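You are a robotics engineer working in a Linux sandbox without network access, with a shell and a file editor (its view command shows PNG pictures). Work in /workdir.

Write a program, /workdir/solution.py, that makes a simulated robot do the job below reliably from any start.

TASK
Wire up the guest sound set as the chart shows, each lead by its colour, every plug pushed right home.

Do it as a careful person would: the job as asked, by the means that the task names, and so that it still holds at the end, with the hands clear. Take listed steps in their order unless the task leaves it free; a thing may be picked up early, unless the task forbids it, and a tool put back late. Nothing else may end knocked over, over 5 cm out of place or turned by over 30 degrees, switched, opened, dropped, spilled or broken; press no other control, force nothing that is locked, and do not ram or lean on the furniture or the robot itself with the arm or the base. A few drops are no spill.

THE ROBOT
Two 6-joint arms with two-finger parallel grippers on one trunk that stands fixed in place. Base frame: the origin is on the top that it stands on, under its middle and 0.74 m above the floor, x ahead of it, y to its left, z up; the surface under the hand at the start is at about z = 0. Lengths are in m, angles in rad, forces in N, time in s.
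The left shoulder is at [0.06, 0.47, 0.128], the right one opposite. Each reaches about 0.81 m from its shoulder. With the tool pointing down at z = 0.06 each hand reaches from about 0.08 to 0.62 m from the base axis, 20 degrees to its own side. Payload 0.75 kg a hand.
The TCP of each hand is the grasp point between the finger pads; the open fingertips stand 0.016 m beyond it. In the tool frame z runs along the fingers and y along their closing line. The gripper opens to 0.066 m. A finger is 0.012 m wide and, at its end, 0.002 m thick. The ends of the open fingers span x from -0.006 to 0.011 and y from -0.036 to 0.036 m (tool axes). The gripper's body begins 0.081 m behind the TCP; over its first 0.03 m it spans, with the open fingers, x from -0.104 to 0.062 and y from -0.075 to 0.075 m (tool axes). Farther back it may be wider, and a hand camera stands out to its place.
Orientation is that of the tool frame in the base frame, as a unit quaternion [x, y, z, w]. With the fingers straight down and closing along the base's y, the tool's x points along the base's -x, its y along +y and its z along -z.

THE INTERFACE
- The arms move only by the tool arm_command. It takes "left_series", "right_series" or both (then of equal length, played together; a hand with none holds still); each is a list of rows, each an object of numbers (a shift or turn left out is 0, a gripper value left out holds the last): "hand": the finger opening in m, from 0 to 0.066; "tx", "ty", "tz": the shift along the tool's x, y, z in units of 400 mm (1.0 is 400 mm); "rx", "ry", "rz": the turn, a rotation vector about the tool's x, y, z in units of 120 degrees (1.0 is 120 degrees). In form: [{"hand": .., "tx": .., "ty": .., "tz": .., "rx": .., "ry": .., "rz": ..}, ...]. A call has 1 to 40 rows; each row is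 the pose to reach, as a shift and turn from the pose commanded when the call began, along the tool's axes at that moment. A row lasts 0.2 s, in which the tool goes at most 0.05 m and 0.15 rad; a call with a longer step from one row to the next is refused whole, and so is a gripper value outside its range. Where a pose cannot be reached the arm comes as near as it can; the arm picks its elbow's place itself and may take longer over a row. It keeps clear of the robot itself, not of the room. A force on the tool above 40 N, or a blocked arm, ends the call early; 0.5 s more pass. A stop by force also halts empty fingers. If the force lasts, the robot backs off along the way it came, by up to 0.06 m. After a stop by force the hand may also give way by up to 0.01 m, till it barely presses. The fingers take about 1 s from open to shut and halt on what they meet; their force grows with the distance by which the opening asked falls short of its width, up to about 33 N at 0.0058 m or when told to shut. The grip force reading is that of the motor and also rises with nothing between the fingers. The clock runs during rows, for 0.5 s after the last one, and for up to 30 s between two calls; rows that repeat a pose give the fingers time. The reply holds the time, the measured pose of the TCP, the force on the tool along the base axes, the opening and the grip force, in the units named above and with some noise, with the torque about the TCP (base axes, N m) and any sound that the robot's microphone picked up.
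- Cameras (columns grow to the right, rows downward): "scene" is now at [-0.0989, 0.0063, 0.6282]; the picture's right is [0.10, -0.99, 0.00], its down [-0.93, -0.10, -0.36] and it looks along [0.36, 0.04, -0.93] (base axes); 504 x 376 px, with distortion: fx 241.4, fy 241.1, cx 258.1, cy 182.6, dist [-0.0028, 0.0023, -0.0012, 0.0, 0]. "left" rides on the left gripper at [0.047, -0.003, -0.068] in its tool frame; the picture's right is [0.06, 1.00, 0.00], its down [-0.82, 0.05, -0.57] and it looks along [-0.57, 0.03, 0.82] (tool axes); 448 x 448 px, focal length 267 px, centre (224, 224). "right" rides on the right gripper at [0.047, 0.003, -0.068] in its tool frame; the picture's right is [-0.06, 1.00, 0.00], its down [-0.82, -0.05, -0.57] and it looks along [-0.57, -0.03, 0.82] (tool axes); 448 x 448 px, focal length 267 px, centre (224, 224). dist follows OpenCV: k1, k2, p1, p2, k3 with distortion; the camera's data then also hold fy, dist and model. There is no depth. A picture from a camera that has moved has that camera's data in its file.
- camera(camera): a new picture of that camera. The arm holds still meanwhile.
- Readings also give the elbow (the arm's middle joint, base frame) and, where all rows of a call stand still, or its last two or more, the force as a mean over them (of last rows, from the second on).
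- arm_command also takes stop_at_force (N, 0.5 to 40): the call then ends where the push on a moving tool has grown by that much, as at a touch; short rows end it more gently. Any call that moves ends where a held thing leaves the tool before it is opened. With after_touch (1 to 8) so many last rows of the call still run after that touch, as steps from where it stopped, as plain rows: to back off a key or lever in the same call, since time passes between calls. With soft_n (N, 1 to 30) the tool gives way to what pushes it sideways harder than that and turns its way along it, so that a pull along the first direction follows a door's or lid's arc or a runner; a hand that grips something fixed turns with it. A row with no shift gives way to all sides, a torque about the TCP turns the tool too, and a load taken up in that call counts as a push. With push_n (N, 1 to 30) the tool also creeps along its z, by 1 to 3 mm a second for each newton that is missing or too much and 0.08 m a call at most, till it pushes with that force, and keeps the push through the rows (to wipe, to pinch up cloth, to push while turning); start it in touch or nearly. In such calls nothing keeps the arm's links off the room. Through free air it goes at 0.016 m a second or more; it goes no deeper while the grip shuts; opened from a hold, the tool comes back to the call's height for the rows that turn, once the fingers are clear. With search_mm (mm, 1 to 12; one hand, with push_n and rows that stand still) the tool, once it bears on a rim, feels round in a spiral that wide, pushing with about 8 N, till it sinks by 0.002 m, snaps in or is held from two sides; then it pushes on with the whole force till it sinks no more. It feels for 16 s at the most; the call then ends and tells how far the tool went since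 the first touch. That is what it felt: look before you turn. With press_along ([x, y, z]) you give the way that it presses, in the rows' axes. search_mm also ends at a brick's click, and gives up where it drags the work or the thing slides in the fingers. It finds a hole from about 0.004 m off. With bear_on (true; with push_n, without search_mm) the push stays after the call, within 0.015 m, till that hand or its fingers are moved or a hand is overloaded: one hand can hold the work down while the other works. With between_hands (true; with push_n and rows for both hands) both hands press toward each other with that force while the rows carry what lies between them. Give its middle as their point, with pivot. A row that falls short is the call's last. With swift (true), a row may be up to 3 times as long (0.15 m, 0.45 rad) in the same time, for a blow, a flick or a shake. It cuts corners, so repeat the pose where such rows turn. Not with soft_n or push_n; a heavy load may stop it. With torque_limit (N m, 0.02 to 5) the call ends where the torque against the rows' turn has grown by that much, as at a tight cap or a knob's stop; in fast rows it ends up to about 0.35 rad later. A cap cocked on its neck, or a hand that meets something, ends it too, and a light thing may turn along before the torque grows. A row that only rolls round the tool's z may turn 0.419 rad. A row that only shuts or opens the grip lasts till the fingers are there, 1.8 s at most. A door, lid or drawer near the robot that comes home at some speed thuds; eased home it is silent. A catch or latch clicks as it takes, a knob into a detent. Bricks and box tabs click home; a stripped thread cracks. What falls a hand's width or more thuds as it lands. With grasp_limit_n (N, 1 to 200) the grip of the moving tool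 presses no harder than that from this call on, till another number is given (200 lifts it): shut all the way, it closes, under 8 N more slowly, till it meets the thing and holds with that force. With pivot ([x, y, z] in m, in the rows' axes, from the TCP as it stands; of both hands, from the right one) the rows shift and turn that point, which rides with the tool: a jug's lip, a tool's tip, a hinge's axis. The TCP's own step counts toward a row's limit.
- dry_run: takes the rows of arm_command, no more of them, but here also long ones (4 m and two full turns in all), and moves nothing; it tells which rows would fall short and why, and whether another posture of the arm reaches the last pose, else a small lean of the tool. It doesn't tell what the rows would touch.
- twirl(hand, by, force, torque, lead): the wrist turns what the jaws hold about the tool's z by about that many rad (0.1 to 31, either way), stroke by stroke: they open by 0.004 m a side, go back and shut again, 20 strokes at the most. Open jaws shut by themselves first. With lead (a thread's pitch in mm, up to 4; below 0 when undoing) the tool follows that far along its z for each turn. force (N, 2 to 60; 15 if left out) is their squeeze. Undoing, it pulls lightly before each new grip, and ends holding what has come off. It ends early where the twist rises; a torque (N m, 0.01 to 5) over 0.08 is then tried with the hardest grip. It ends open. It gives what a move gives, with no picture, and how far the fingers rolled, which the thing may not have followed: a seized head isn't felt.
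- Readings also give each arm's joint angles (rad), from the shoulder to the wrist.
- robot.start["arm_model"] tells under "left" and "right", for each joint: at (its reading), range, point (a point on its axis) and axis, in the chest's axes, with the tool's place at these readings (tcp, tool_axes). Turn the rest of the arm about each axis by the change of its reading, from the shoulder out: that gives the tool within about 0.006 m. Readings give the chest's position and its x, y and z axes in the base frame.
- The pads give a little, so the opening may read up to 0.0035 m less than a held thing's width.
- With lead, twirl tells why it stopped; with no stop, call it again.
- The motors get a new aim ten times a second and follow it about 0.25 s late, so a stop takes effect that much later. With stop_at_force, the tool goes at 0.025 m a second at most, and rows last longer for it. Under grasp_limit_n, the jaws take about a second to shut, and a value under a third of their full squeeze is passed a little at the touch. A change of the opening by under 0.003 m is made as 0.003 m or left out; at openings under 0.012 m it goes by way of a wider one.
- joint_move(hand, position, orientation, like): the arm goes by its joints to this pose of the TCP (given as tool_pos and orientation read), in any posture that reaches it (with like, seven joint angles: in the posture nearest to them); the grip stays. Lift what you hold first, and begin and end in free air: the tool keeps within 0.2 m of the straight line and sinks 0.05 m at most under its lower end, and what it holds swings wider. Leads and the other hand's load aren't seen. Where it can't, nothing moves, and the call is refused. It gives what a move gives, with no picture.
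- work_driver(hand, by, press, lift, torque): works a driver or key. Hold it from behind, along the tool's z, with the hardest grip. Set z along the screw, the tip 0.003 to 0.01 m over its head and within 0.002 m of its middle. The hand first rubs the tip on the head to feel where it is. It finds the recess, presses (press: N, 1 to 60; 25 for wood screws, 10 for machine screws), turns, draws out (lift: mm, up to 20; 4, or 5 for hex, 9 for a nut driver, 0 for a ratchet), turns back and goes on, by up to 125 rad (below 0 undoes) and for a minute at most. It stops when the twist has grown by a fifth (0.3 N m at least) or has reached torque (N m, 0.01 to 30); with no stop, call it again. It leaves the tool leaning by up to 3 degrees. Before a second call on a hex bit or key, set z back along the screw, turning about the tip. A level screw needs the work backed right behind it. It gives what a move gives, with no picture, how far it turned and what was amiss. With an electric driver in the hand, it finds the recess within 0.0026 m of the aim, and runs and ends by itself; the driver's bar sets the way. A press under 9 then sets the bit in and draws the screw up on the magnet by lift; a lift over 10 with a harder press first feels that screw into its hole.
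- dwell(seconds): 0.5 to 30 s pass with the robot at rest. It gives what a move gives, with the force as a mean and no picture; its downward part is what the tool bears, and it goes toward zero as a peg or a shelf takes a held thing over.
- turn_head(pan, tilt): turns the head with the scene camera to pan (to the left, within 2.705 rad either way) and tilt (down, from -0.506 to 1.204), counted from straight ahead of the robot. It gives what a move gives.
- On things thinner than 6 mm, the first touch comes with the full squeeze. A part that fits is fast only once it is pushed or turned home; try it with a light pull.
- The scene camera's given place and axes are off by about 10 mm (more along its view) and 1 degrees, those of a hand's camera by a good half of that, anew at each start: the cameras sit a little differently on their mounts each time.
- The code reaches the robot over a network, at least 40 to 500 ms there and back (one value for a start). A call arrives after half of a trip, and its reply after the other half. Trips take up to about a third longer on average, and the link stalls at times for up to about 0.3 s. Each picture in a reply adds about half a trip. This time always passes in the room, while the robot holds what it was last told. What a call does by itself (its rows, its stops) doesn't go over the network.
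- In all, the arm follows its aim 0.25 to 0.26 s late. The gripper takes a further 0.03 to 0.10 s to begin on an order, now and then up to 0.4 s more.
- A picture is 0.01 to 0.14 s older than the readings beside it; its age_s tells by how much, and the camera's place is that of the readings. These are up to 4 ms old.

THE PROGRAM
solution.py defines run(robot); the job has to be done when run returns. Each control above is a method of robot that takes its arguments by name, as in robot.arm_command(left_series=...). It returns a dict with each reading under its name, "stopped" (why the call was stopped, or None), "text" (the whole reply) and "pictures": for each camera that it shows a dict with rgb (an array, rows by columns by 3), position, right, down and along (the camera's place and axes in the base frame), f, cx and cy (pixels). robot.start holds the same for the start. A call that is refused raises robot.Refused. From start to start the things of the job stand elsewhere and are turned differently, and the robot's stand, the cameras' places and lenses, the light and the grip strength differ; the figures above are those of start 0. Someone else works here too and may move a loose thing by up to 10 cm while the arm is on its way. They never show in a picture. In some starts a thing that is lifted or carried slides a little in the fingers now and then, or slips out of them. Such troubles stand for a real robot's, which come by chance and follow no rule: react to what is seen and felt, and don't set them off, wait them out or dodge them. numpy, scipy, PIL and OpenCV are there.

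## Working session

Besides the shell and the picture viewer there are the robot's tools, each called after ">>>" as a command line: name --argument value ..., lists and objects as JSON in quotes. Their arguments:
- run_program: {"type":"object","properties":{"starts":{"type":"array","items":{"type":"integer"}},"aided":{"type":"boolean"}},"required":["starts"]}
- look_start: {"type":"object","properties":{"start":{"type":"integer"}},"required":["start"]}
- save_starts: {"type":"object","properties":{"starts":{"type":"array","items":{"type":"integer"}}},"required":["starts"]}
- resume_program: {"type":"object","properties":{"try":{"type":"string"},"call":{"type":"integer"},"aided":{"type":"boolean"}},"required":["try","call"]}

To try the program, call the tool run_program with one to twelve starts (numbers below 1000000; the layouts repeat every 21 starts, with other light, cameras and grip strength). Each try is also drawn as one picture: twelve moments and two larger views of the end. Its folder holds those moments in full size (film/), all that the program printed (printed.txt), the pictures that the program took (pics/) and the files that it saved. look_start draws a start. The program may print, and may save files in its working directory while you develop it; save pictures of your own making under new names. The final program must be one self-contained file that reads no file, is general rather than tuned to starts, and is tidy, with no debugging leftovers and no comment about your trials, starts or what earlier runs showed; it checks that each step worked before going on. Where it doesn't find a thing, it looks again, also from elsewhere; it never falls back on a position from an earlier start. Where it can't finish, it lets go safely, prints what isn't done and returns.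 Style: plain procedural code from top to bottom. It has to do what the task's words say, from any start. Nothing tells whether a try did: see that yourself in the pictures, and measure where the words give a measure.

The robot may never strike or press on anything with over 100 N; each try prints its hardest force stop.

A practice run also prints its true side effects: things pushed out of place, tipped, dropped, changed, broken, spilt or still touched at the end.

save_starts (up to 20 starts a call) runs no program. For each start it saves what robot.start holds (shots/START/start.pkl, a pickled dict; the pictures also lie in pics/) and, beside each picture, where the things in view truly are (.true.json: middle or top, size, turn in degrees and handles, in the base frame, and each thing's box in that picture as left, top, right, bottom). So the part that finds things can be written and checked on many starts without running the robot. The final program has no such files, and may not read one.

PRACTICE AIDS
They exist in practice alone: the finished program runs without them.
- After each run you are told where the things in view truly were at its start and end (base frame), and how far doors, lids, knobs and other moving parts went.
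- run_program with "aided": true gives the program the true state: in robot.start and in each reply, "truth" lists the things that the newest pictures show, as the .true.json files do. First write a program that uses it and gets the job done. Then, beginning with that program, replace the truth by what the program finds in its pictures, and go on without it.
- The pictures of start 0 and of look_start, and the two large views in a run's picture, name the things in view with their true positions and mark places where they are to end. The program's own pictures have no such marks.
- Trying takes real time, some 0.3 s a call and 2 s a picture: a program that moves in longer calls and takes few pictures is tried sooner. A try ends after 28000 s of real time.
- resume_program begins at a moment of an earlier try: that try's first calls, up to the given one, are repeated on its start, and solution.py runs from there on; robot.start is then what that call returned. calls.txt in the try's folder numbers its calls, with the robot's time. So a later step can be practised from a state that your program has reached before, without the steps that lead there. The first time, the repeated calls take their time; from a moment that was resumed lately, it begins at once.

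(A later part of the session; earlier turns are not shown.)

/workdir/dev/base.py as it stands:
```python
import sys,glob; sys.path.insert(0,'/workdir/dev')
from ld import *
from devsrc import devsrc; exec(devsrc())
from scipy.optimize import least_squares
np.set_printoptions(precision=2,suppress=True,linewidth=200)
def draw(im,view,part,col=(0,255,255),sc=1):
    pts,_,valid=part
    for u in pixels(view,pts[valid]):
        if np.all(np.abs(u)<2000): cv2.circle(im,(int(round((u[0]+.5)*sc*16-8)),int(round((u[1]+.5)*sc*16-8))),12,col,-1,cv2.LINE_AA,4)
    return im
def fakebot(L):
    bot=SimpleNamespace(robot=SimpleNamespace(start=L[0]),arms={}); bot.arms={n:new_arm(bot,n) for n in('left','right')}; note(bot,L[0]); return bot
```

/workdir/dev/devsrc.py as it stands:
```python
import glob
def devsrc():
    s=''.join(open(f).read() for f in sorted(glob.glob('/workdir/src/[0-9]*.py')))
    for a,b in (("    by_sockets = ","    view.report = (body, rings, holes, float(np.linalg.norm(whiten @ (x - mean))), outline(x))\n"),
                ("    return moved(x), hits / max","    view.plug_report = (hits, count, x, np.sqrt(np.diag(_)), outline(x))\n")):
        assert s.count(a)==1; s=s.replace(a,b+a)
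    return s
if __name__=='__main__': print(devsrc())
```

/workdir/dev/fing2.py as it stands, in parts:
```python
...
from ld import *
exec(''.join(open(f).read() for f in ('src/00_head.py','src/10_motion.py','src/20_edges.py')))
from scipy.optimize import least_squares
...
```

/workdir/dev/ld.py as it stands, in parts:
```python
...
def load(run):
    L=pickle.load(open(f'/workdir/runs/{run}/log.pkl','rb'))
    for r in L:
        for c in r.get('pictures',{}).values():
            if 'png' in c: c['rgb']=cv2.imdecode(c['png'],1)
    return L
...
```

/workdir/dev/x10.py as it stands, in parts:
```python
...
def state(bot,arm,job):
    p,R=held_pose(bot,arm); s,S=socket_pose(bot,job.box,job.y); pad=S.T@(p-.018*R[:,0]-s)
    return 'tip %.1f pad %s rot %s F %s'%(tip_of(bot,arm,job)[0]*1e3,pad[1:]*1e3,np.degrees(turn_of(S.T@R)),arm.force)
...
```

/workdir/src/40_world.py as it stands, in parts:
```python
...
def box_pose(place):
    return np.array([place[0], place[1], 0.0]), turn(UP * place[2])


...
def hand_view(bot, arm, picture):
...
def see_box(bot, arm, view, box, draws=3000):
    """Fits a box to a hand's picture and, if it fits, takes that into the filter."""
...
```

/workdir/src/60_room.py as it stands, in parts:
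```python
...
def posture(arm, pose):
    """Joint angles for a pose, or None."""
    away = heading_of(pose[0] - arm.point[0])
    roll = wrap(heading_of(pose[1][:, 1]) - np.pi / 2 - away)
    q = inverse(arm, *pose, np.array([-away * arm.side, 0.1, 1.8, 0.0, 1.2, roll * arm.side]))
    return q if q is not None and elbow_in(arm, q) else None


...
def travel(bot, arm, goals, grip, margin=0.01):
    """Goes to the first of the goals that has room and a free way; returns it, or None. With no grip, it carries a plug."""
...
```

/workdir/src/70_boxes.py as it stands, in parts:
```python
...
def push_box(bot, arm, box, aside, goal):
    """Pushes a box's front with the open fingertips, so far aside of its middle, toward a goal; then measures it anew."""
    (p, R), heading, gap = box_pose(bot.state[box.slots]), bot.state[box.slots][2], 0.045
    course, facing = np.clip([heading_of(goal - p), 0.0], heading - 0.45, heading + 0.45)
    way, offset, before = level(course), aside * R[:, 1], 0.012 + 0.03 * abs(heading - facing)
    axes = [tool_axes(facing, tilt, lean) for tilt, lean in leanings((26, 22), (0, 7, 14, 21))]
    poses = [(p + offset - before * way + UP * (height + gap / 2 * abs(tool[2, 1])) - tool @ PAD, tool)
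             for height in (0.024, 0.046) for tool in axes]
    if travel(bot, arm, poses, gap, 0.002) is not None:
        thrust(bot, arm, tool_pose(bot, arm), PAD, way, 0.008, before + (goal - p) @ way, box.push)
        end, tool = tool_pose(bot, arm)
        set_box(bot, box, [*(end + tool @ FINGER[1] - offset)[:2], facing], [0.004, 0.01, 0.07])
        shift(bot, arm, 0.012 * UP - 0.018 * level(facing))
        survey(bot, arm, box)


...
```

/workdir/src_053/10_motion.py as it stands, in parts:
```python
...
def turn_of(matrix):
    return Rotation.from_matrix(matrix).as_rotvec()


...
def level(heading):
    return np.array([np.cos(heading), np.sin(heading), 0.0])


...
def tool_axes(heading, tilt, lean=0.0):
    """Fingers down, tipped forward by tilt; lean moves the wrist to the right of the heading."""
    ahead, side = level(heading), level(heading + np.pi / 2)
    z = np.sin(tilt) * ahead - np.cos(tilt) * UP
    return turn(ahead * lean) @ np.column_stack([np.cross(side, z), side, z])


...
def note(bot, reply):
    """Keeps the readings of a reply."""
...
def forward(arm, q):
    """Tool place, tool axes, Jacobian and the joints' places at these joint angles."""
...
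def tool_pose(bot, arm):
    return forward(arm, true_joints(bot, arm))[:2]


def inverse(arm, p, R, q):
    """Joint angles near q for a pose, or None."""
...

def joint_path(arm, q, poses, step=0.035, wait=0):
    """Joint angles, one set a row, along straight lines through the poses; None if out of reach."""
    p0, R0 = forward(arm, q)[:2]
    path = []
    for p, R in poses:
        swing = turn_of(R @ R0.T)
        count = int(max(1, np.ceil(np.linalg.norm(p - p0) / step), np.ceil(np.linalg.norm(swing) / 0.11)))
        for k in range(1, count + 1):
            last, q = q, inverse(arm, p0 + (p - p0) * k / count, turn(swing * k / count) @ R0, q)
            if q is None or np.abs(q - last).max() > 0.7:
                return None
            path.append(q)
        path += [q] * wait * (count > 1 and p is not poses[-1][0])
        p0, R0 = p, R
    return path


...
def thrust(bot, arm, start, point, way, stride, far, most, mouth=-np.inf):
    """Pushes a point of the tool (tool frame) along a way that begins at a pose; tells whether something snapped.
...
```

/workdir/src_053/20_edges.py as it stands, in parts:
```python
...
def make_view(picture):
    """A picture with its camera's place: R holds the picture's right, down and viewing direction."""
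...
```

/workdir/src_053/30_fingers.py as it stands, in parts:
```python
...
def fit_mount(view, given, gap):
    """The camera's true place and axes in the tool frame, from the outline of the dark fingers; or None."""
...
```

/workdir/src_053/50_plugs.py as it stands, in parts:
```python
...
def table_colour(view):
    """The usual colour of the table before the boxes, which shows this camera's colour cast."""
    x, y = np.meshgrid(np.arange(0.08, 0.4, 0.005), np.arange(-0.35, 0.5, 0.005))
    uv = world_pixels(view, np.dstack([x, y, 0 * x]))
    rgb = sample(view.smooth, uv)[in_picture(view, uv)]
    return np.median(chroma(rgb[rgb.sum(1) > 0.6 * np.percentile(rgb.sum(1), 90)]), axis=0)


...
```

View /workdir/view/m.png

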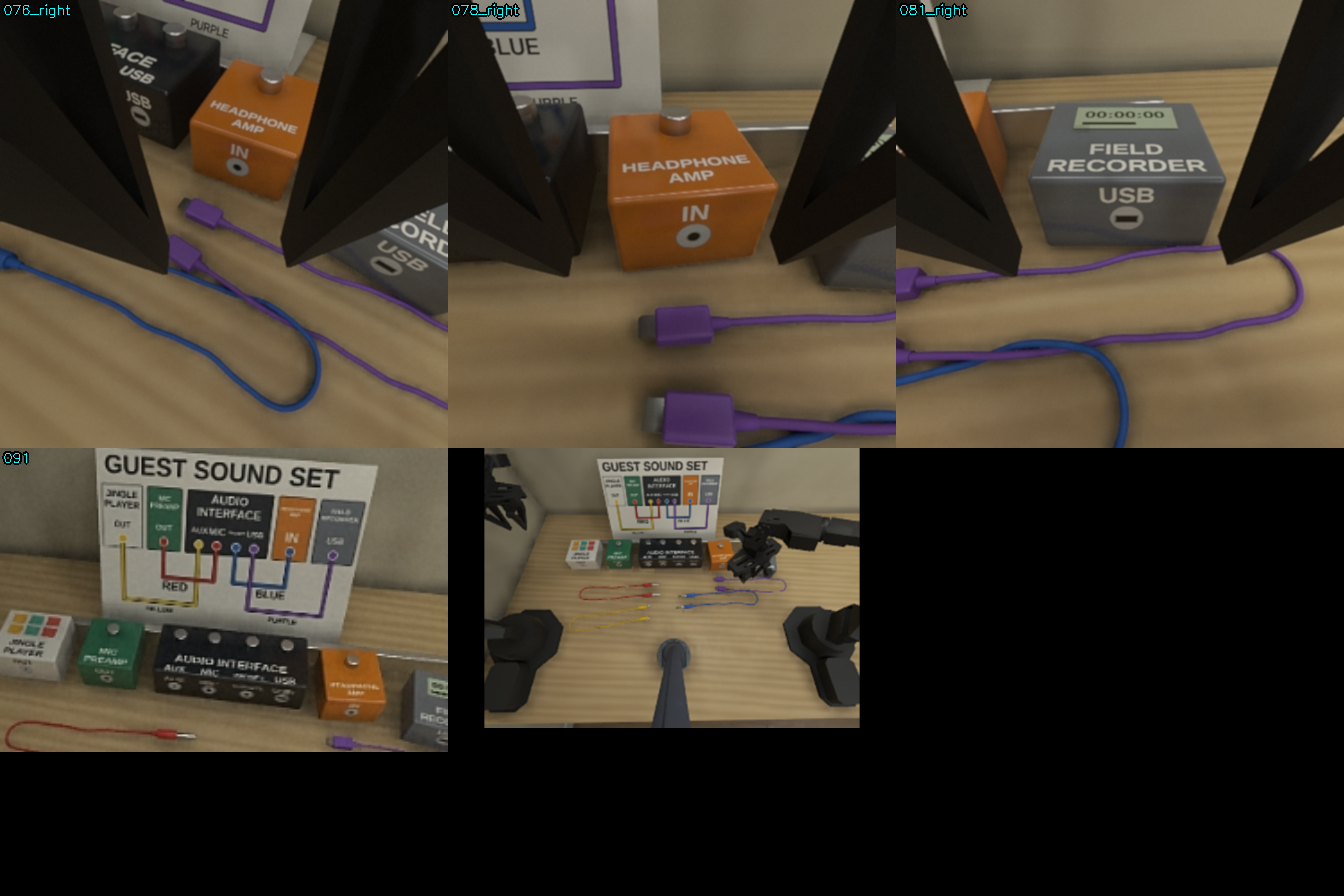

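>>> resume_program --try "056_start960010" --call 67

```text
start 960010: the program ran to its end; ended at 123 s after 0 calls; force stops 1, the hardest at 46 N; side effects: none; picture: runs/058_start960010/film.png
truly, at the start (base frame, m): yellow lead middle [0.124, 0.243, 0.003]; yellow plug middle [0.127, 0.099, 0.006], turned -170.0 degrees; yellow plug middle [0.168, 0.106, 0.006], turned -170.0 degrees; red lead middle [0.228, 0.233, 0.003]; red plug middle [0.214, 0.082, 0.007], turned -177.0 degrees; red plug middle [0.256, 0.084, 0.007], turned -177.0 degrees; blue lead middle [0.2, -0.196, 0.004]; blue plug middle [0.167, -0.042, 0.007], turned 7.0 degrees; blue plug middle [0.21, -0.051, 0.007], turned 5.0 degrees; purple lead middle [0.253, -0.315, 0.003]; purple plug middle [0.237, -0.177, 0.006], turned -8.0 degrees; purple plug middle [0.278, -0.175, 0.006], turned 0.0 degrees; headphone amp middle [0.37, -0.18, 0.037], turned -86.0 degrees; mic preamp middle [0.38, 0.205, 0.037], turned -90.0 degrees; audio interface middle [0.343, 0.01, 0.039], turned -86.0 degrees; jingle player middle [0.359, 0.339, 0.032], turned -83.0 degrees
truly, at the end (base frame, m): yellow lead middle [0.124, 0.243, 0.003]; yellow plug middle [0.127, 0.099, 0.006], turned -170.0 degrees; yellow plug middle [0.168, 0.106, 0.006], turned -170.0 degrees; red lead middle [0.228, 0.233, 0.003]; red plug middle [0.214, 0.082, 0.007], turned -177.0 degrees; red plug middle [0.256, 0.084, 0.007], turned -177.0 degrees; blue lead middle [0.2, -0.196, 0.004]; blue plug middle [0.167, -0.042, 0.007], turned 7.0 degrees; blue plug middle [0.21, -0.051, 0.007], turned 5.0 degrees; purple lead middle [0.253, -0.315, 0.003]; purple plug middle [0.237, -0.177, 0.006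], turned -8.0 degrees; purple plug middle [0.278, -0.175, 0.006], turned 0.0 degrees; headphone amp middle [0.37, -0.18, 0.037], turned -86.0 degrees; field recorder middle [0.338, -0.324, 0.031], turned -98.0 degrees; audio interface middle [0.381, 0.009, 0.039], turned -90.0 degrees; jingle player middle [0.381, 0.34, 0.032], turned -90.0 degrees
{'stopped': None, 'time': 123.0, 'right_tool_pos': [0.3044, -0.1797, 0.075], 'right_orientation': [0.008, 0.974, 0.007, 0.224], 'right_contact_force': [-0.7, -1.5, 0.2]}
```

```bash
cd /workdir; cat > solution.py <<'E'
def run(robot):
    print(robot.start['text'][:1200])
    robot.camera(camera='right'); robot.camera(camera='scene')
E
```

```text
(no output)
```

>>> resume_program --try "056_start960010" --call 65

```text
start 960010: the program ran to its end; ended at 122 s after 2 calls; force stops 1, the hardest at 46 N; side effects: none; picture: runs/059_start960010/film.png
truly, at the start (base frame, m): yellow lead middle [0.124, 0.243, 0.003]; yellow plug middle [0.127, 0.099, 0.006], turned -170.0 degrees; yellow plug middle [0.168, 0.106, 0.006], turned -170.0 degrees; red lead middle [0.228, 0.233, 0.003]; red plug middle [0.214, 0.082, 0.007], turned -177.0 degrees; red plug middle [0.256, 0.084, 0.007], turned -177.0 degrees; blue lead middle [0.2, -0.196, 0.004]; blue plug middle [0.167, -0.042, 0.007], turned 7.0 degrees; blue plug middle [0.21, -0.051, 0.007], turned 5.0 degrees; purple lead middle [0.253, -0.315, 0.003]; purple plug middle [0.237, -0.177, 0.006], turned -8.0 degrees; purple plug middle [0.278, -0.175, 0.006], turned 0.0 degrees; headphone amp middle [0.37, -0.18, 0.037], turned -86.0 degrees; mic preamp middle [0.38, 0.205, 0.037], turned -90.0 degrees; audio interface middle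 [0.343, 0.01, 0.039], turned -86.0 degrees; jingle player middle [0.359, 0.339, 0.032], turned -83.0 degrees
truly, at the end (base frame, m): yellow lead middle [0.124, 0.243, 0.003]; yellow plug middle [0.127, 0.099, 0.006], turned -170.0 degrees; yellow plug middle [0.168, 0.106, 0.006], turned -170.0 degrees; red lead middle [0.228, 0.233, 0.003]; red plug middle [0.214, 0.082, 0.007], turned -177.0 degrees; red plug middle [0.256, 0.084, 0.007], turned -177.0 degrees; blue lead middle [0.2, -0.196, 0.004]; blue plug middle [0.167, -0.042, 0.007], turned 7.0 degrees; blue plug middle [0.21, -0.051, 0.007], turned 5.0 degrees; purple lead middle [0.253, -0.315, 0.003]; purple plug middle [0.237, -0.177, 0.006], turned -8.0 degrees; purple plug middle [0.278, -0.175, 0.006], turned 0.0 degrees; headphone amp middle [0.37, -0.18, 0.037], turned -86.0 degrees; field recorder middle [0.338, -0.324, 0.031], turned -98.0 degrees; audio interface middle [0.381, 0.009, 0.039], turned -90.0 degrees; jingle player middle [0.381, 0.34, 0.032], turned -90.0 degrees
time: 120.1
left_tool_pos: [0.3068, 0.4225, 0.2632]
left_orientation: [-0.009, 1.0, -0.002, 0.011]
left_contact_force: [-0.2, -0.8, 0.6]
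left_moment: [0.06, 0.05, 0.02]
left_finger_gap: 0.04
left_gripper_force: 0.0
left_joint angles: [0.192, -0.365, 0.0, 1.824, -0.002, 1.658, 0.208]
left_elbow: [0.0099, 0.4801, 0.43]
right_tool_pos: [0.3047, -0.1802, 0.075]
right_orientation: [0.007, 0.974, 0.006, 0.224]
right_contact_force: [-2.3, -2.9, 2.8]
right_moment: [0.17, -0.06, 0.02]
right_finger_gap: 0.0447
right_gripper_force: 0.0
right_joint angles: [1.07, 0.07, 0.0, 2.098, -0.546, 0.817, 1.433]
right_elbow: [0.0991, -0.3991, 0.4231]
right joints allow a turn about the tool's z of: [1.571, -4.363]
chest position: [-0.0002, 0.0, 0.1279]
chest axes: [[1.0, 0.0, 0.0001], [0.0, 1.0, 0.0], [-0.0001, 0.0, 1.0]]
head pan, tilt: [0.0, 1.082]
stops so far: 2, the hardest at 46 N
stopped in row 10 (right hand): the force on the tool passed its limit at 46 N (the readings are from after the stop); the commanded pose is now the measured one
```

```bash
cd /workdir; cp final_056.py solution.py; grep -E "^\[([5-7][0-9])\]" runs/057_start960010/dbg.txt | cut -c1-150 | head -30; ls runs/059*/pics | tail -4
```

```text
[50]     push 3 (array([309.3, 333.8,  42.2]), array([-9.7,  2.4, -0.1]))
[51]     push 4 (array([313.1, 333.4,  40.4]), array([-12.8,   1.4,   0. ]))
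[52]     push 6 (array([314.1, 333.8,  38.3]), array([-18.1,   3. ,   1.3]))
[53]     push 8 (array([314.4, 333.2,  37.6]), array([-23.7,   2.1,   2.2]))
[54]     push 11 (array([314.2, 332.4,  37. ]), array([-26.7,  -0.4,   0.3]))
[55]     back [-0.7  0.2 -1.6] [-5.  0.  0.  6. -2. -6.]
[55]   relaxed [-0.7  0.2 -1.6] [-5.  0.  0.  6. -2. -6.] [313.9 331.7  37.2]
[58] see_box jingle player True ((68, 69), (26, 28), (12, 12)) 1.1 [320.8 339.1   0.7]
[63] see_box headphone amp True ((68, 74), (28, 28), (12, 12)) 2.5 [ 316.5 -176.     5.5]
[65] see_box field recorder True ((61, 71), (28, 28), (16, 16)) 1.9 [ 285.  -310.4   -5.2]
[65] SEAT headphone amp
[67]     push 0 (array([ 300.5, -173.7,   40. ]), array([-6.4, -3.5,  0.6]))
[68]     push 1 (array([ 304.4, -172.7,   39.6]), array([-7.3, -3.2,  0.3]))
[69]     push 3 (array([ 311.2, -172.5,   41. ]), array([-8.9, -3.2,  0.6]))
[70]     push 3 (array([ 313.4, -169.3,   40.4]), array([-10.5,  -1.3,   0.9]))
[71]     push 5 (array([ 313.4, -168.2,   40.1]), array([-13.9,  -2.8,   1.8]))
[72]     push 8 (array([ 313.8, -167.2,   40.3]), array([-17.4,  -1.1,   2.6]))
[73]     push 11 (array([ 314.1, -167.9,   39.3]), array([-19.7,  -2.7,   0.8]))
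[74]     back [-1.6 -0.6  1.3] [-1.  0.  0.  2.  1. -9.]
[74]   relaxed [-1.6 -0.6  1.3] [-1.  0.  0.  2.  1. -9.] [ 314.1 -167.4   39.4]
[77] see_box headphone amp True ((68, 74), (28, 28), (12, 12)) 1.0 [ 321.7 -168.8    1.5]
[77] SEAT field recorder
[79]     push 0 (array([ 273.2, -310.2,   38.2]), array([-7.3, -0.8,  0.4]))
085_right.json
085_right.png
086_scene.json
086_scene.png
```

```bash
cd /workdir; cat > /tmp/t2.py <<'E'
exec(open('/workdir/dev/base.py').read())
import json,copy
L=load('057_start960010'); by={r.get('n'):r for r in L}
cams=[r for r in L if r.get('call')=='camera' and 'right' in r['pictures']][:3]
print([r['n'] for r in cams])
def pic(p):
    c=json.load(open(p+'.json')); c['rgb']=cv2.imread(p+'.png')[...,::-1].copy(); return c
d='/workdir/runs/056_start960010/pics/'
for name,P in (('057',[r['pictures']['right'] for r in cams]),('056',[pic(d+n+'_right') for n in('076','078','081')])):
    bot=copy.deepcopy(by[cams[0]['n']-1]['bot']); arm=bot.arms['right']; ims=[]
    for k,(c,r) in enumerate(zip(P,cams)):
        note(bot,r); v0=make_view(r['pictures']['right']); p,R=forward(arm,arm.q)[:2]; m=R.T@(v0.p-p),R.T@v0.R
        v=make_view(c); Rt=v.R@m[1].T; q=inverse(arm,v.p-Rt@m[0],Rt,arm.q); 
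        if k==0:
            given=arm.R.T@(v0.p-arm.p),arm.R.T@v0.R; arm.mount=fit_mount(v,given,arm.gap); arm.wood=table_colour(v)
            print(name,'mount',(arm.mount[0]-given[0])*1e3,np.degrees(turn_of(given[1].T@arm.mount[1]))); continue
        arm.q=q; view=hand_view(bot,arm,c); box=bot.boxes[('headphone amp','field recorder')[k-1]]; pre=bot.state[box.slots].copy()
        ok=see_box(bot,arm,view,box,30000); amp=bot.boxes['headphone amp']
        p,R=box_pose(bot.state[amp.slots]); tool=tool_axes(0,np.radians(26)); q=posture(arm,(p+0.024*UP-tool@PAD,tool))
        print(name,box.name,ok,view.report[:3],'%.1f'%view.report[3],pre*[1e3,1e3,57.3],bot.state[box.slots]*[1e3,1e3,57.3],'offs',np.degrees(bot.state[arm.slots]),'reading at touch',forward(arm,q-bot.state[arm.slots])[0]*1e3)
E
python3 /tmp/t2.py
```

```text
[61, 63, 65]
057 mount [-2.93  0.58 14.47] [-0.4  -0.63 -0.08]
057 headphone amp False ((20, 74), (0, 28), (0, 12)) 3.4 [ 312.99 -163.53    2.1 ] [ 312.99 -163.53    2.1 ] offs [0. 0. 0. 0. 0. 0.] reading at touch [ 311.37 -163.53   41.01]
057 field recorder False ((2, 14), (12, 28), (0, 16)) 1.4 [ 277.62 -298.82   -3.36] [ 277.62 -298.82   -3.36] offs [0. 0. 0. 0. 0. 0.] reading at touch [ 311.37 -163.53   41.01]
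056 mount [-2.86  0.5  14.41] [-0.44 -0.58 -0.05]
056 headphone amp False ((25, 71), (9, 28), (3, 12)) 4.8 [ 312.99 -163.53    2.1 ] [ 312.99 -163.53    2.1 ] offs [0. 0. 0. 0. 0. 0.] reading at touch [ 311.37 -163.53   41.01]
056 field recorder False ((1, 14), (12, 28), (0, 16)) 1.1 [ 277.62 -298.82   -3.36] [ 277.62 -298.82   -3.36] offs [0. 0. 0. 0. 0. 0.] reading at touch [ 311.37 -163.53   41.01]
```

```bash
cd /workdir; sed -i "s/note(bot,r); v0/note(bot,by[r['n']-1]); v0/" /tmp/t2.py; python3 /tmp/t2.py
```

```text
[61, 63, 65]
057 mount [-2.93  0.58 14.47] [-0.4  -0.63 -0.08]
057 headphone amp True ((68, 74), (28, 28), (12, 12)) 2.5 [ 312.99 -163.53    2.1 ] [ 316.48 -176.02    5.52] offs [ 1.18  0.8  -0.47 -2.18 -0.38  4.05] reading at touch [ 315.15 -183.61   41.84]
057 field recorder True ((61, 71), (28, 28), (16, 16)) 1.9 [ 278.45 -302.11   -3.36] [ 284.97 -310.37   -5.23] offs [ 1.61  0.79 -0.16 -2.22 -0.33  3.02] reading at touch [ 316.44 -182.13   43.23]
056 mount [-2.86  0.5  14.41] [-0.44 -0.58 -0.05]
056 headphone amp True ((64, 74), (28, 28), (12, 12)) 2.5 [ 312.99 -163.53    2.1 ] [ 316.38 -176.11    5.53] offs [ 1.15  0.79 -0.5  -2.11 -0.34  4.08] reading at touch [ 315.   -183.63   41.74]
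056 field recorder True ((69, 80), (28, 28), (16, 16)) 2.0 [ 278.42 -302.14   -3.36] [ 284.5  -310.48   -5.14] offs [ 1.56  0.76 -0.1  -2.15 -0.3   2.92] reading at touch [ 316.44 -181.92   43.4 ]
```

```bash
cd /workdir; python3 - <<'E'
def rep(f,a,b):
    s=open(f).read(); assert s.count(a)==1,(f,a); open(f,'w').write(s.replace(a,b))
rep('src/70_boxes.py','''    way, offset, before = level(course), aside * R[:, 1], 0.012 + 0.03 * abs(heading - facing)
''','''    way, offset, askew = level(course), aside * R[:, 1], 0.03 * abs(heading - facing)
''')
rep('src/70_boxes.py','''    poses = [(p + offset - before * way + UP * (height + gap / 2 * abs(tool[2, 1])) - tool @ PAD, tool)
             for height in (0.024, 0.046) for tool in axes]
    if travel(bot, arm, poses, gap, 0.002) is not None:
        thrust(bot, arm, tool_pose(bot, arm), PAD, way, 0.008, before + (goal - p) @ way, box.push)
''','''    poses = [(p + offset - (before + askew) * way + UP * (height + gap / 2 * abs(tool[2, 1])) - tool @ PAD, tool)
             for height in (0.024, 0.046) for tool in axes for before in (0.02, 0.012)]
    start = travel(bot, arm, poses, gap, 0.002)
    if start is not None:
        thrust(bot, arm, tool_pose(bot, arm), PAD, way, 0.008, (goal + offset - start[0] - start[1] @ PAD) @ way, box.push)
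''')
rep('src/10_motion.py','def joint_path(arm, q, poses, step=0.035, wait=0):','def joint_path(arm, q, poses, step, wait=0):')
E
grep -n "joint_path(" src/*.py dev/logger.py; cat src/[0-9]*.py > solution.py; python3 dev/lint.py; cp solution.py final_060.py; dev/mk.sh dev/full.py
```

```text
src/10_motion.py:100:def joint_path(arm, q, poses, step, wait=0):
src/10_motion.py:165:    path = joint_path(arm, true_joints(bot, arm), poses, step, wait)
src/60_room.py:66:    path = joint_path(arm, q, poses, 0.015)
src/60_room.py:87:            found.append(joint_path(arm, q, [pose], 0.015)[-1])
src/80_pick.py:139:    move(bot, arm, [above if joint_path(arm, q, [above], 0.012) else swung_up(arm, q, 0.022)], step=0.012)
unused top ['run']
attrs never read {None}
lines 1608 longest 129 over130 0
```

>>> run_program --starts '[970001,970002,970003,970004,970005,970006,970007,970008,970009,970010,970011,970012]'

```text
start 970001: the program ran to its end; ended at 700 s after 481 calls; force stops 0; side effects: none; picture: runs/060_start970001/film.png
truly, at the start (base frame, m): yellow lead middle [0.103, 0.204, 0.003]; yellow plug middle [0.1, 0.06, 0.006], turned -173.0 degrees; yellow plug middle [0.141, 0.065, 0.006], turned -173.0 degrees; red lead middle [0.26, 0.219, 0.003]; red plug middle [0.214, 0.074, 0.007], turned 171.0 degrees; red plug middle [0.255, 0.067, 0.007], turned 171.0 degrees; blue lead middle [0.235, -0.183, 0.004]; blue plug middle [0.2, -0.038, 0.007], turned 11.0 degrees; blue plug middle [0.242, -0.03, 0.007], turned 11.0 degrees; purple lead middle [0.191, -0.237, 0.003]; purple plug middle [0.11, -0.122, 0.006], turned 27.0 degrees; purple plug middle [0.147, -0.103, 0.006], turned 27.0 degrees; headphone amp middle [0.373, -0.182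, 0.037], turned -86.0 degrees; audio interface middle [0.346, 0.008, 0.039], turned -96.0 degrees; mic preamp middle [0.358, 0.196, 0.037], turned -88.0 degrees; wiring chart middle [0.537, 0.036, 0.139], turned -88.0 degrees
truly, at the end (base frame, m): yellow lead middle [0.19, 0.211, 0.012]; yellow plug middle [0.318, 0.096, 0.03], turned -90.0 degrees; yellow plug middle [0.318, 0.337, 0.03], turned -90.0 degrees; red lead middle [0.19, 0.141, 0.014]; red plug middle [0.326, 0.041, 0.03], turned -90.0 degrees; red plug middle [0.326, 0.197, 0.03], turned -90.0 degrees; blue lead middle [0.182, -0.096, 0.012]; blue plug middle [0.326, -0.019, 0.03], turned -90.0 degrees; blue plug middle [0.326, -0.18, 0.03], turned -90.0 degrees; purple lead middle [0.189, -0.194, 0.014]; purple plug middle [0.315, -0.074, 0.03], turned -90.0 degrees; purple plug middle [0.315, -0.311, 0.031], turned -90.0 degrees; jingle player middle [0.381, 0.337, 0.032], turned -90.0 degrees; field recorder middle [0.381, -0.311, 0.031], turned -90.0 degrees; mic preamp middle [0.381, 0.197, 0.037], turned -90.0 degrees; headphone amp middle [0.381, -0.18, 0.037], turned -90.0 degrees

start 970002: the program ran to its end; ended at 757 s after 482 calls; force stops 0; side effects: none; picture: runs/060_start970002/film.png
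truly, at the start (base frame, m): yellow lead middle [0.129, 0.25, 0.003]; yellow plug middle [0.134, 0.106, 0.006], turned -170.0 degrees; yellow plug middle [0.175, 0.113, 0.006], turned -170.0 degrees; red lead middle [0.231, 0.188, 0.003]; red plug middle [0.248, 0.038, 0.007], turned -166.0 degrees; red plug middle [0.288, 0.048, 0.007], turned -165.0 degrees; blue lead middle [0.217, -0.299, 0.003]; blue plug middle [0.23, -0.148, 0.007], turned -13.0 degrees; blue plug middle [0.272, -0.157, 0.007], turned -13.0 degrees; purple lead middle [0.107, -0.198, 0.003]; purple plug middle [0.096, -0.057, 0.006], turned -4.0 degrees; purple plug middle [0.138, -0.061, 0.006], turned -4.0 degrees; mic preamp middle [0.322, 0.21, 0.037], turned -88.0 degrees; headphone amp middle [0.359, -0.178, 0.037], turned -99.0 degrees; audio interface middle [0.379, 0.014, 0.039], turned -90.0 degrees; field recorder middle [0.346, -0.313, 0.031], turned -108.0 degrees
truly, at the end (base frame, m): yellow lead middle [0.189, 0.219, 0.012]; yellow plug middle [0.318, 0.099, 0.03], turned -90.0 degrees; yellow plug middle [0.318, 0.335, 0.03], turned -90.0 degrees; red lead middle [0.182, 0.126, 0.013]; red plug middle [0.326, 0.044, 0.03], turned -90.0 degrees; red plug middle [0.326, 0.21, 0.03], turned -90.0 degrees; blue lead middle [0.192, -0.121, 0.014]; blue plug middle [0.326, -0.016, 0.03], turned -90.0 degrees; blue plug middle [0.326, -0.18, 0.03], turned -90.0 degrees; purple lead middle [0.192, -0.191, 0.012]; purple plug middle [0.315, -0.071, 0.03], turned -90.0 degrees; purple plug middle [0.315, -0.325, 0.03], turned -90.0 degrees; jingle player middle [0.381, 0.335, 0.032], turned -90.0 degrees; field recorder middle [0.381, -0.325, 0.031], turned -90.0 degrees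; mic preamp middle [0.381, 0.21, 0.037], turned -90.0 degrees; headphone amp middle [0.381, -0.18, 0.037], turned -90.0 degrees

start 970003: the program ran to its end; ended at 725 s after 469 calls; force stops 0; side effects: none; picture: runs/060_start970003/film.png
truly, at the start (base frame, m): yellow lead middle [0.152, 0.25, 0.005]; yellow plug middle [0.093, 0.123, 0.006], turned 168.0 degrees; yellow plug middle [0.134, 0.104, 0.006], turned 174.0 degrees; red lead middle [0.187, 0.213, 0.004]; red plug middle [0.225, 0.067, 0.007], turned -160.0 degrees; red plug middle [0.264, 0.082, 0.007], turned -155.0 degrees; blue lead middle [0.278, -0.223, 0.005]; blue plug middle [0.252, -0.078, 0.007], turned 10.0 degrees; blue plug middle [0.294, -0.07, 0.007], turned 10.0 degrees; purple lead middle [0.167, -0.169, 0.003]; purple plug middle [0.098, -0.046, 0.006], turned 21.0 degrees; purple plug middle [0.137, -0.031, 0.006], turned 21.0 degrees; mic preamp middle [0.368, 0.188, 0.037], turned -90.0 degrees; jingle player middle [0.354, 0.314, 0.032], turned -90.0 degrees; audio interface middle [0.379, 0.006, 0.039], turned -89.0 degrees; headphone amp middle [0.363, -0.184, 0.037], turned -98.0 degrees
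truly, at the end (base frame, m): yellow lead middle [0.187, 0.205, 0.012]; yellow plug middle [0.318, 0.092, 0.03], turned -90.0 degrees; yellow plug middle [0.318, 0.315, 0.03], turned -90.0 degrees; red lead middle [0.18, 0.113, 0.013]; red plug middle [0.326, 0.036, 0.03], turned -90.0 degrees; red plug middle [0.326, 0.188, 0.03], turned -90.0 degrees; blue lead middle [0.181, -0.097, 0.016]; blue plug middle [0.326, -0.024, 0.03], turned -90.0 degrees; blue plug middle [0.326, -0.187, 0.03], turned -90.0 degrees; purple lead middle [0.189, -0.198, 0.013]; purple plug middle [0.316, -0.079, 0.03], turned -90.0 degrees; purple plug middle [0.316, -0.315, 0.03], turned -90.0 degrees; jingle player middle [0.381, 0.315, 0.032], turned -90.0 degrees; field recorder middle [0.381, -0.315, 0.031], turned -90.0 degrees; mic preamp middle [0.381, 0.188, 0.037], turned -90.0 degrees; headphone amp middle [0.381, -0.187, 0.037], turned -90.0 degrees

start 970004: the program ran to its end; ended at 782 s after 517 calls; force stops 0; side effects: none; picture: runs/060_start970004/film.png
truly, at the start (base frame, m): yellow lead middle [0.159, 0.226, 0.003]; yellow plug middle [0.14, 0.083, 0.006], turned -179.0 degrees; yellow plug middle [0.182, 0.084, 0.006], turned -179.0 degrees; red lead middle [0.253, 0.255, 0.003]; red plug middle [0.22, 0.107, 0.007], turned 175.0 degrees; red plug middle [0.261, 0.103, 0.007], turned 175.0 degrees; blue lead middle [0.181, -0.188, 0.004]; blue plug middle [0.214, -0.041, 0.007], turned -15.0 degrees; blue plug middle [0.253, -0.054, 0.007], turned -21.0 degrees; purple lead middle [0.124, -0.131, 0.004]; purple plug middle [0.078, 0.003, 0.006], turned 11.0 degrees; purple plug middle [0.12, 0.01, 0.006], turned 7.0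 degrees; mic preamp middle [0.333, 0.211, 0.037], turned -79.0 degrees; headphone amp middle [0.344, -0.188, 0.037], turned -83.0 degrees; audio interface middle [0.354, 0.015, 0.039], turned -85.0 degrees; jingle player middle [0.362, 0.342, 0.032], turned -85.0 degrees
truly, at the end (base frame, m): yellow lead middle [0.19, 0.223, 0.012]; yellow plug middle [0.318, 0.101, 0.03], turned -90.0 degrees; yellow plug middle [0.318, 0.343, 0.03], turned -90.0 degrees; red lead middle [0.182, 0.129, 0.013]; red plug middle [0.326, 0.046, 0.03], turned -90.0 degrees; red plug middle [0.326, 0.215, 0.03], turned -90.0 degrees; blue lead middle [0.233, -0.159, 0.017]; blue plug middle [0.326, -0.187, 0.03], turned -90.0 degrees; blue plug middle [0.326, -0.014, 0.03], turned -90.0 degrees; purple lead middle [0.197, -0.192, 0.017]; purple plug middle [0.315, -0.069, 0.03], turned -90.0 degrees; purple plug middle [0.316, -0.322, 0.03], turned -91.0 degrees; jingle player middle [0.381, 0.343, 0.032], turned -90.0 degrees; field recorder middle [0.381, -0.322, 0.031], turned -90.0 degrees; mic preamp middle [0.381, 0.215, 0.037], turned -90.0 degrees; headphone amp middle [0.381, -0.187, 0.037], turned -90.0 degrees

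start 970005: the program ran to its end; ended at 645 s after 475 calls; force stops 0; side effects: none; picture: runs/060_start970005/film.png
truly, at the start (base frame, m): yellow lead middle [0.128, 0.241, 0.003]; yellow plug middle [0.102, 0.1, 0.006], turned 178.0 degrees; yellow plug middle [0.143, 0.098, 0.006], turned 178.0 degrees; red lead middle [0.226, 0.307, 0.003]; red plug middle [0.216, 0.156, 0.007], turned -176.0 degrees; red plug middle [0.257, 0.159, 0.007], turned -176.0 degrees; blue lead middle [0.208, -0.204, 0.003]; blue plug middle [0.198, -0.05, 0.007], turned -14.0 degrees; blue plug middle [0.239, -0.06, 0.007], turned -14.0 degrees; purple lead middle [0.077, -0.259, 0.003]; purple plug middle [0.128, -0.128, 0.006], turned -30.0 degrees; purple plug middle [0.165, -0.149, 0.006], turned -30.0 degrees; mic preamp middle [0.363, 0.205, 0.037], turned -91.0 degrees; audio interface middle [0.361, 0.018, 0.039], turned -86.0 degrees; headphone amp middle [0.346, -0.19, 0.037], turned -92.0 degrees; jingle player middle [0.326, 0.331, 0.032], turned -97.0 degrees
truly, at the end (base frame, m): yellow lead middle [0.187, 0.218, 0.014]; yellow plug middle [0.318, 0.104, 0.03], turned -90.0 degrees; yellow plug middle [0.318, 0.33, 0.03], turned -90.0 degrees; red lead middle [0.181, 0.127, 0.012]; red plug middle [0.326, 0.049, 0.03], turned -90.0 degrees; red plug middle [0.326, 0.203, 0.03], turned -90.0 degrees; blue lead middle [0.183, -0.109, 0.013]; blue plug middle [0.326, -0.011, 0.03], turned -90.0 degrees; blue plug middle [0.326, -0.19, 0.03], turned -90.0 degrees; purple lead middle [0.192, -0.196, 0.013]; purple plug middle [0.316, -0.066, 0.03], turned -90.0 degrees; purple plug middle [0.315, -0.323, 0.03], turned -91.0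 degrees; field recorder middle [0.381, -0.324, 0.031], turned -90.0 degrees; jingle player middle [0.381, 0.33, 0.032], turned -90.0 degrees; mic preamp middle [0.381, 0.203, 0.037], turned -90.0 degrees; headphone amp middle [0.381, -0.19, 0.037], turned -90.0 degrees

start 970006: the program ran to its end; ended at 844 s after 542 calls; force stops 0; side effects: none; picture: runs/060_start970006/film.png
truly, at the start (base frame, m): yellow lead middle [0.124, 0.243, 0.003]; yellow plug middle [0.127, 0.099, 0.006], turned -170.0 degrees; yellow plug middle [0.168, 0.106, 0.006], turned -170.0 degrees; red lead middle [0.228, 0.233, 0.003]; red plug middle [0.214, 0.082, 0.007], turned -177.0 degrees; red plug middle [0.256, 0.084, 0.007], turned -177.0 degrees; blue lead middle [0.2, -0.196, 0.004]; blue plug middle [0.167, -0.042, 0.007], turned 7.0 degrees; blue plug middle [0.21, -0.051, 0.007], turned 5.0 degrees; purple lead middle [0.253, -0.315, 0.003]; purple plug middle [0.237, -0.177, 0.006], turned -8.0 degrees; purple plug middle [0.278, -0.175, 0.006], turned 0.0 degrees; mic preamp middle [0.38, 0.205, 0.037], turned -90.0 degrees; headphone amp middle [0.37, -0.18, 0.037], turned -86.0 degrees; audio interface middle [0.343, 0.01, 0.039], turned -86.0 degrees; wiring chart middle [0.544, 0.037, 0.139], turned -89.0 degrees
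truly, at the end (base frame, m): yellow lead middle [0.209, 0.218, 0.015]; yellow plug middle [0.318, 0.341, 0.03], turned -89.0 degrees; yellow plug middle [0.318, 0.094, 0.03], turned -90.0 degrees; red lead middle [0.182, 0.124, 0.012]; red plug middle [0.326, 0.039, 0.03], turned -90.0 degrees; red plug middle [0.326, 0.205, 0.03], turned -90.0 degrees; blue lead middle [0.181, -0.101, 0.013]; blue plug middle [0.326, -0.021, 0.03], turned -90.0 degrees; blue plug middle [0.326, -0.18, 0.03], turned -90.0 degrees; purple lead middle [0.192, -0.204, 0.013]; purple plug middle [0.315, -0.076, 0.03], turned -89.0 degrees; purple plug middle [0.316, -0.329, 0.03], turned -90.0 degrees; jingle player middle [0.381, 0.341, 0.032], turned -90.0 degrees; field recorder middle [0.381, -0.329, 0.031], turned -90.0 degrees; mic preamp middle [0.381, 0.205, 0.037], turned -90.0 degrees; headphone amp middle [0.381, -0.18, 0.037], turned -90.0 degrees

start 970007: the program ran to its end; ended at 652 s after 490 calls; force stops 0; side effects: none; picture: runs/060_start970007/film.png
truly, at the start (base frame, m): yellow lead middle [0.079, 0.2, 0.003]; yellow plug middle [0.112, 0.06, 0.006], turned -158.0 degrees; yellow plug middle [0.151, 0.075, 0.006], turned -158.0 degrees; red lead middle [0.265, 0.301, 0.003]; red plug middle [0.215, 0.158, 0.007], turned 169.0 degrees; red plug middle [0.256, 0.15, 0.007], turned 169.0 degrees; blue lead middle [0.255, -0.216, 0.003]; blue plug middle [0.212, -0.074, 0.007], turned 16.0 degrees; blue plug middle [0.253, -0.062, 0.007], turned 16.0 degrees; purple lead middle [0.172, -0.218, 0.003]; purple plug middle [0.1, -0.097, 0.006], turned 22.0 degrees; purple plug middle [0.139, -0.081, 0.006], turned 22.0 degrees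; mic preamp middle [0.368, 0.206, 0.037], turned -94.0 degrees; headphone amp middle [0.375, -0.186, 0.037], turned -92.0 degrees; audio interface middle [0.352, 0.011, 0.039], turned -85.0 degrees; jingle player middle [0.372, 0.331, 0.032], turned -82.0 degrees
truly, at the end (base frame, m): yellow lead middle [0.188, 0.21, 0.012]; yellow plug middle [0.318, 0.098, 0.03], turned -90.0 degrees; yellow plug middle [0.316, 0.334, 0.03], turned -90.0 degrees; red lead middle [0.19, 0.145, 0.014]; red plug middle [0.326, 0.043, 0.03], turned -90.0 degrees; red plug middle [0.326, 0.204, 0.03], turned -90.0 degrees; blue lead middle [0.182, -0.095, 0.013]; blue plug middle [0.326, -0.017, 0.03], turned -90.0 degrees; blue plug middle [0.326, -0.187, 0.03], turned -90.0 degrees; purple lead middle [0.19, -0.196, 0.013]; purple plug middle [0.315, -0.073, 0.03], turned -90.0 degrees; purple plug middle [0.315, -0.317, 0.03], turned -90.0 degrees; jingle player middle [0.38, 0.334, 0.032], turned -90.0 degrees; field recorder middle [0.381, -0.317, 0.031], turned -90.0 degrees; mic preamp middle [0.381, 0.204, 0.037], turned -90.0 degrees; headphone amp middle [0.381, -0.187, 0.037], turned -90.0 degrees

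start 970008: the program ran to its end; ended at 654 s after 461 calls; force stops 0; side effects: none; picture: runs/060_start970008/film.png
truly, at the start (base frame, m): yellow lead middle [0.212, 0.251, 0.003]; yellow plug middle [0.116, 0.142, 0.006], turned 150.0 degrees; yellow plug middle [0.152, 0.122, 0.006], turned 150.0 degrees; red lead middle [0.26, 0.212, 0.004]; red plug middle [0.208, 0.07, 0.007], turned 163.0 degrees; red plug middle [0.249, 0.06, 0.007], turned 169.0 degrees; blue lead middle [0.191, -0.174, 0.005]; blue plug middle [0.203, -0.022, 0.007], turned -11.0 degrees; blue plug middle [0.244, -0.032, 0.007], turned -11.0 degrees; purple lead middle [0.178, -0.191, 0.004]; purple plug middle [0.103, -0.07, 0.006], turned 21.0 degrees; purple plug middle [0.142, -0.056, 0.006], turned 24.0 degrees; headphone amp middle [0.347, -0.183, 0.037], turned -97.0 degrees; audio interface middle [0.339, 0.008, 0.039], turned -89.0 degrees; mic preamp middle [0.369, 0.197, 0.037], turned -100.0 degrees; wiring chart middle [0.547, 0.0, 0.139], turned -89.0 degrees
truly, at the end (base frame, m): yellow lead middle [0.254, 0.243, 0.014]; yellow plug middle [0.318, 0.091, 0.03], turned -90.0 degrees; yellow plug middle [0.318, 0.355, 0.03], turned -89.0 degrees; red lead middle [0.247, 0.161, 0.014]; red plug middle [0.326, 0.036, 0.03], turned -90.0 degrees; red plug middle [0.326, 0.192, 0.03], turned -90.0 degrees; blue lead middle [0.193, -0.145, 0.014]; blue plug middle [0.326, -0.024, 0.03], turned -90.0 degrees; blue plug middle [0.326, -0.183, 0.03], turned -90.0 degrees; purple lead middle [0.19, -0.19, 0.014]; purple plug middle [0.316, -0.079, 0.03], turned -90.0 degrees; purple plug middle [0.315, -0.312, 0.03], turned -91.0 degrees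; jingle player middle [0.381, 0.355, 0.032], turned -90.0 degrees; field recorder middle [0.381, -0.312, 0.031], turned -90.0 degrees; headphone amp middle [0.381, -0.183, 0.037], turned -90.0 degrees; mic preamp middle [0.381, 0.193, 0.037], turned -90.0 degrees

start 970009: the program ran to its end; ended at 628 s after 453 calls; force stops 0; side effects: none; picture: runs/060_start970009/film.png
truly, at the start (base frame, m): yellow lead middle [0.19, 0.209, 0.004]; yellow plug middle [0.102, 0.095, 0.006], turned 150.0 degrees; yellow plug middle [0.138, 0.075, 0.006], turned 152.0 degrees; red lead middle [0.253, 0.261, 0.004]; red plug middle [0.232, 0.115, 0.007], turned 175.0 degrees; red plug middle [0.27, 0.107, 0.007], turned -180.0 degrees; blue lead middle [0.211, -0.218, 0.003]; blue plug middle [0.21, -0.067, 0.007], turned -8.0 degrees; blue plug middle [0.252, -0.072, 0.007], turned -7.0 degrees; purple lead middle [0.14, -0.178, 0.003]; purple plug middle [0.095, -0.044, 0.006], turned 10.0 degrees; purple plug middle [0.136, -0.037, 0.006], turned 10.0 degrees; mic preamp middle [0.358, 0.21, 0.037], turned -97.0 degrees; headphone amp middle [0.376, -0.173, 0.037], turned -89.0 degrees; audio interface middle [0.355, 0.018, 0.039], turned -84.0 degrees; jingle player middle [0.373, 0.336, 0.032], turned -89.0 degrees
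truly, at the end (base frame, m): yellow lead middle [0.231, 0.241, 0.026]; yellow plug middle [0.318, 0.106, 0.03], turned -91.0 degrees; yellow plug middle [0.318, 0.336, 0.03], turned -89.0 degrees; red lead middle [0.237, 0.187, 0.022]; red plug middle [0.326, 0.051, 0.03], turned -90.0 degrees; red plug middle [0.326, 0.208, 0.03], turned -90.0 degrees; blue lead middle [0.19, -0.112, 0.014]; blue plug middle [0.326, -0.01, 0.03], turned -90.0 degrees; blue plug middle [0.326, -0.172, 0.03], turned -90.0 degrees; purple lead middle [0.189, -0.176, 0.012]; purple plug middle [0.315, -0.065, 0.03], turned -90.0 degrees; purple plug middle [0.315, -0.3, 0.03], turned -90.0 degrees; jingle player middle [0.381, 0.336, 0.032], turned -90.0 degrees; field recorder middle [0.381, -0.3, 0.031], turned -90.0 degrees; mic preamp middle [0.381, 0.208, 0.037], turned -90.0 degrees; headphone amp middle [0.381, -0.173, 0.037], turned -90.0 degrees

start 970010: the program ran to its end; ended at 856 s after 499 calls; force stops 0; side effects: none; picture: runs/060_start970010/film.png
truly, at the start (base frame, m): yellow lead middle [0.23, 0.246, 0.003]; yellow plug middle [0.144, 0.127, 0.006], turned 151.0 degrees; yellow plug middle [0.179, 0.114, 0.006], turned 149.0 degrees; red lead middle [0.262, 0.192, 0.004]; red plug middle [0.234, 0.04, 0.007], turned 179.0 degrees; red plug middle [0.276, 0.043, 0.007], turned 174.0 degrees; blue lead middle [0.261, -0.299, 0.003]; blue plug middle [0.226, -0.156, 0.007], turned 15.0 degrees; blue plug middle [0.267, -0.145, 0.007], turned 15.0 degrees; purple lead middle [0.082, -0.225, 0.003]; purple plug middle [0.126, -0.09, 0.006], turned -26.0 degrees; purple plug middle [0.163, -0.109, 0.006], turned -26.0 degrees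; mic preamp middle [0.359, 0.2, 0.037], turned -78.0 degrees; audio interface middle [0.38, 0.01, 0.039], turned -90.0 degrees; headphone amp middle [0.374, -0.179, 0.037], turned -90.0 degrees; wiring chart middle [0.539, 0.0, 0.139], turned -90.0 degrees
truly, at the end (base frame, m): yellow lead middle [0.266, 0.237, 0.018]; yellow plug middle [0.318, 0.095, 0.03], turned -90.0 degrees; yellow plug middle [0.318, 0.334, 0.03], turned -90.0 degrees; red lead middle [0.249, 0.171, 0.015]; red plug middle [0.326, 0.04, 0.03], turned -90.0 degrees; red plug middle [0.326, 0.206, 0.03], turned -90.0 degrees; blue lead middle [0.182, -0.09, 0.013]; blue plug middle [0.326, -0.02, 0.03], turned -90.0 degrees; blue plug middle [0.326, -0.179, 0.03], turned -90.0 degrees; purple lead middle [0.194, -0.21, 0.013]; purple plug middle [0.315, -0.075, 0.03], turned -90.0 degrees; purple plug middle [0.315, -0.343, 0.03], turned -91.0 degrees; field recorder middle [0.381, -0.344, 0.031], turned -90.0 degrees; jingle player middle [0.381, 0.334, 0.032], turned -90.0 degrees; mic preamp middle [0.381, 0.206, 0.037], turned -90.0 degrees; headphone amp middle [0.381, -0.179, 0.037], turned -90.0 degrees

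start 970011: the program ran to its end; ended at 612 s after 447 calls; force stops 0; side effects: none; picture: runs/060_start970011/film.png
truly, at the start (base frame, m): yellow lead middle [0.189, 0.186, 0.003]; yellow plug middle [0.116, 0.069, 0.006], turned 144.0 degrees; yellow plug middle [0.149, 0.044, 0.006], turned 144.0 degrees; red lead middle [0.261, 0.361, 0.003]; red plug middle [0.237, 0.211, 0.007], turned 179.0 degrees; red plug middle [0.279, 0.21, 0.007], turned 179.0 degrees; blue lead middle [0.237, -0.149, 0.003]; blue plug middle [0.227, 0.002, 0.007], turned -4.0 degrees; blue plug middle [0.269, -0.001, 0.007], turned -4.0 degrees; purple lead middle [0.085, -0.179, 0.003]; purple plug middle [0.132, -0.046, 0.006], turned -28.0 degrees; purple plug middle [0.169, -0.066, 0.006], turned -28.0 degrees; field recorder middle [0.366, -0.235, 0.031], turned -98.0 degrees; mic preamp middle [0.358, 0.292, 0.037], turned -83.0 degrees; jingle player middle [0.366, 0.423, 0.032], turned -87.0 degrees; audio interface middle [0.359, 0.101, 0.039], turned -92.0 degrees
truly, at the end (base frame, m): yellow lead middle [0.19, 0.297, 0.014]; yellow plug middle [0.318, 0.184, 0.03], turned -90.0 degrees; yellow plug middle [0.318, 0.423, 0.03], turned -90.0 degrees; red lead middle [0.182, 0.215, 0.012]; red plug middle [0.326, 0.129, 0.03], turned -90.0 degrees; red plug middle [0.326, 0.294, 0.03], turned -90.0 degrees; blue lead middle [0.181, -0.011, 0.013]; blue plug middle [0.326, 0.069, 0.03], turned -90.0 degrees; blue plug middle [0.326, -0.092, 0.03], turned -90.0 degrees; purple lead middle [0.192, -0.113, 0.013]; purple plug middle [0.316, 0.014, 0.03], turned -90.0 degrees; purple plug middle [0.316, -0.239, 0.03], turned -90.0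 degrees; jingle player middle [0.381, 0.423, 0.032], turned -90.0 degrees; mic preamp middle [0.381, 0.294, 0.037], turned -90.0 degrees; field recorder middle [0.381, -0.239, 0.031], turned -90.0 degrees; audio interface middle [0.381, 0.099, 0.039], turned -90.0 degrees

start 970012: the program ran to its end; ended at 1861 s after 1039 calls; force stops 0; side effects: none; picture: runs/060_start970012/film.png
truly, at the start (base frame, m): yellow lead middle [0.226, 0.295, 0.003]; yellow plug middle [0.145, 0.176, 0.006], turned 155.0 degrees; yellow plug middle [0.183, 0.158, 0.006], turned 155.0 degrees; red lead middle [0.288, 0.298, 0.035]; red plug middle [0.233, 0.164, 0.007], turned 171.0 degrees; red plug middle [0.275, 0.158, 0.007], turned 171.0 degrees; blue lead middle [0.17, -0.26, 0.003]; blue plug middle [0.238, -0.124, 0.007], turned -35.0 degrees; blue plug middle [0.273, -0.148, 0.007], turned -35.0 degrees; purple lead middle [0.084, -0.223, 0.003]; purple plug middle [0.103, -0.083, 0.006], turned -16.0 degrees; purple plug middle [0.143, -0.094, 0.006], turned -16.0 degrees; headphone amp middle [0.368, -0.179, 0.037], turned -91.0 degrees; mic preamp middle [0.368, 0.203, 0.037], turned -95.0 degrees; audio interface middle [0.38, 0.01, 0.039], turned -90.0 degrees; jingle player middle [0.343, 0.333, 0.032], turned -84.0 degrees
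truly, at the end (base frame, m): yellow lead middle [0.211, 0.178, 0.014]; yellow plug middle [0.31, 0.031, 0.009], turned -109.0 degrees; yellow plug middle [0.318, 0.335, 0.03], turned -90.0 degrees; red lead middle [0.221, 0.108, 0.028]; red plug middle [0.326, 0.038, 0.034], turned -89.0 degrees; red plug middle [0.247, 0.137, 0.03], turned -27.0 degrees; blue lead middle [0.181, -0.103, 0.016]; blue plug middle [0.326, -0.022, 0.034], turned -90.0 degrees; blue plug middle [0.326, -0.179, 0.03], turned -90.0 degrees; purple lead middle [0.19, -0.197, 0.014]; purple plug middle [0.315, -0.077, 0.034], turned -90.0 degrees; purple plug middle [0.315, -0.315, 0.03], turned -90.0 degrees; field recorder middle [0.381, -0.315, 0.031], turned -90.0 degrees; jingle player middle [0.381, 0.335, 0.032], turned -90.0 degrees; mic preamp middle [0.272, 0.187, 0.037], turned -28.0 degrees; headphone amp middle [0.381, -0.179, 0.037], turned -90.0 degrees
Not done: the yellow plug is not home in the audio interface's AUX socket.
```

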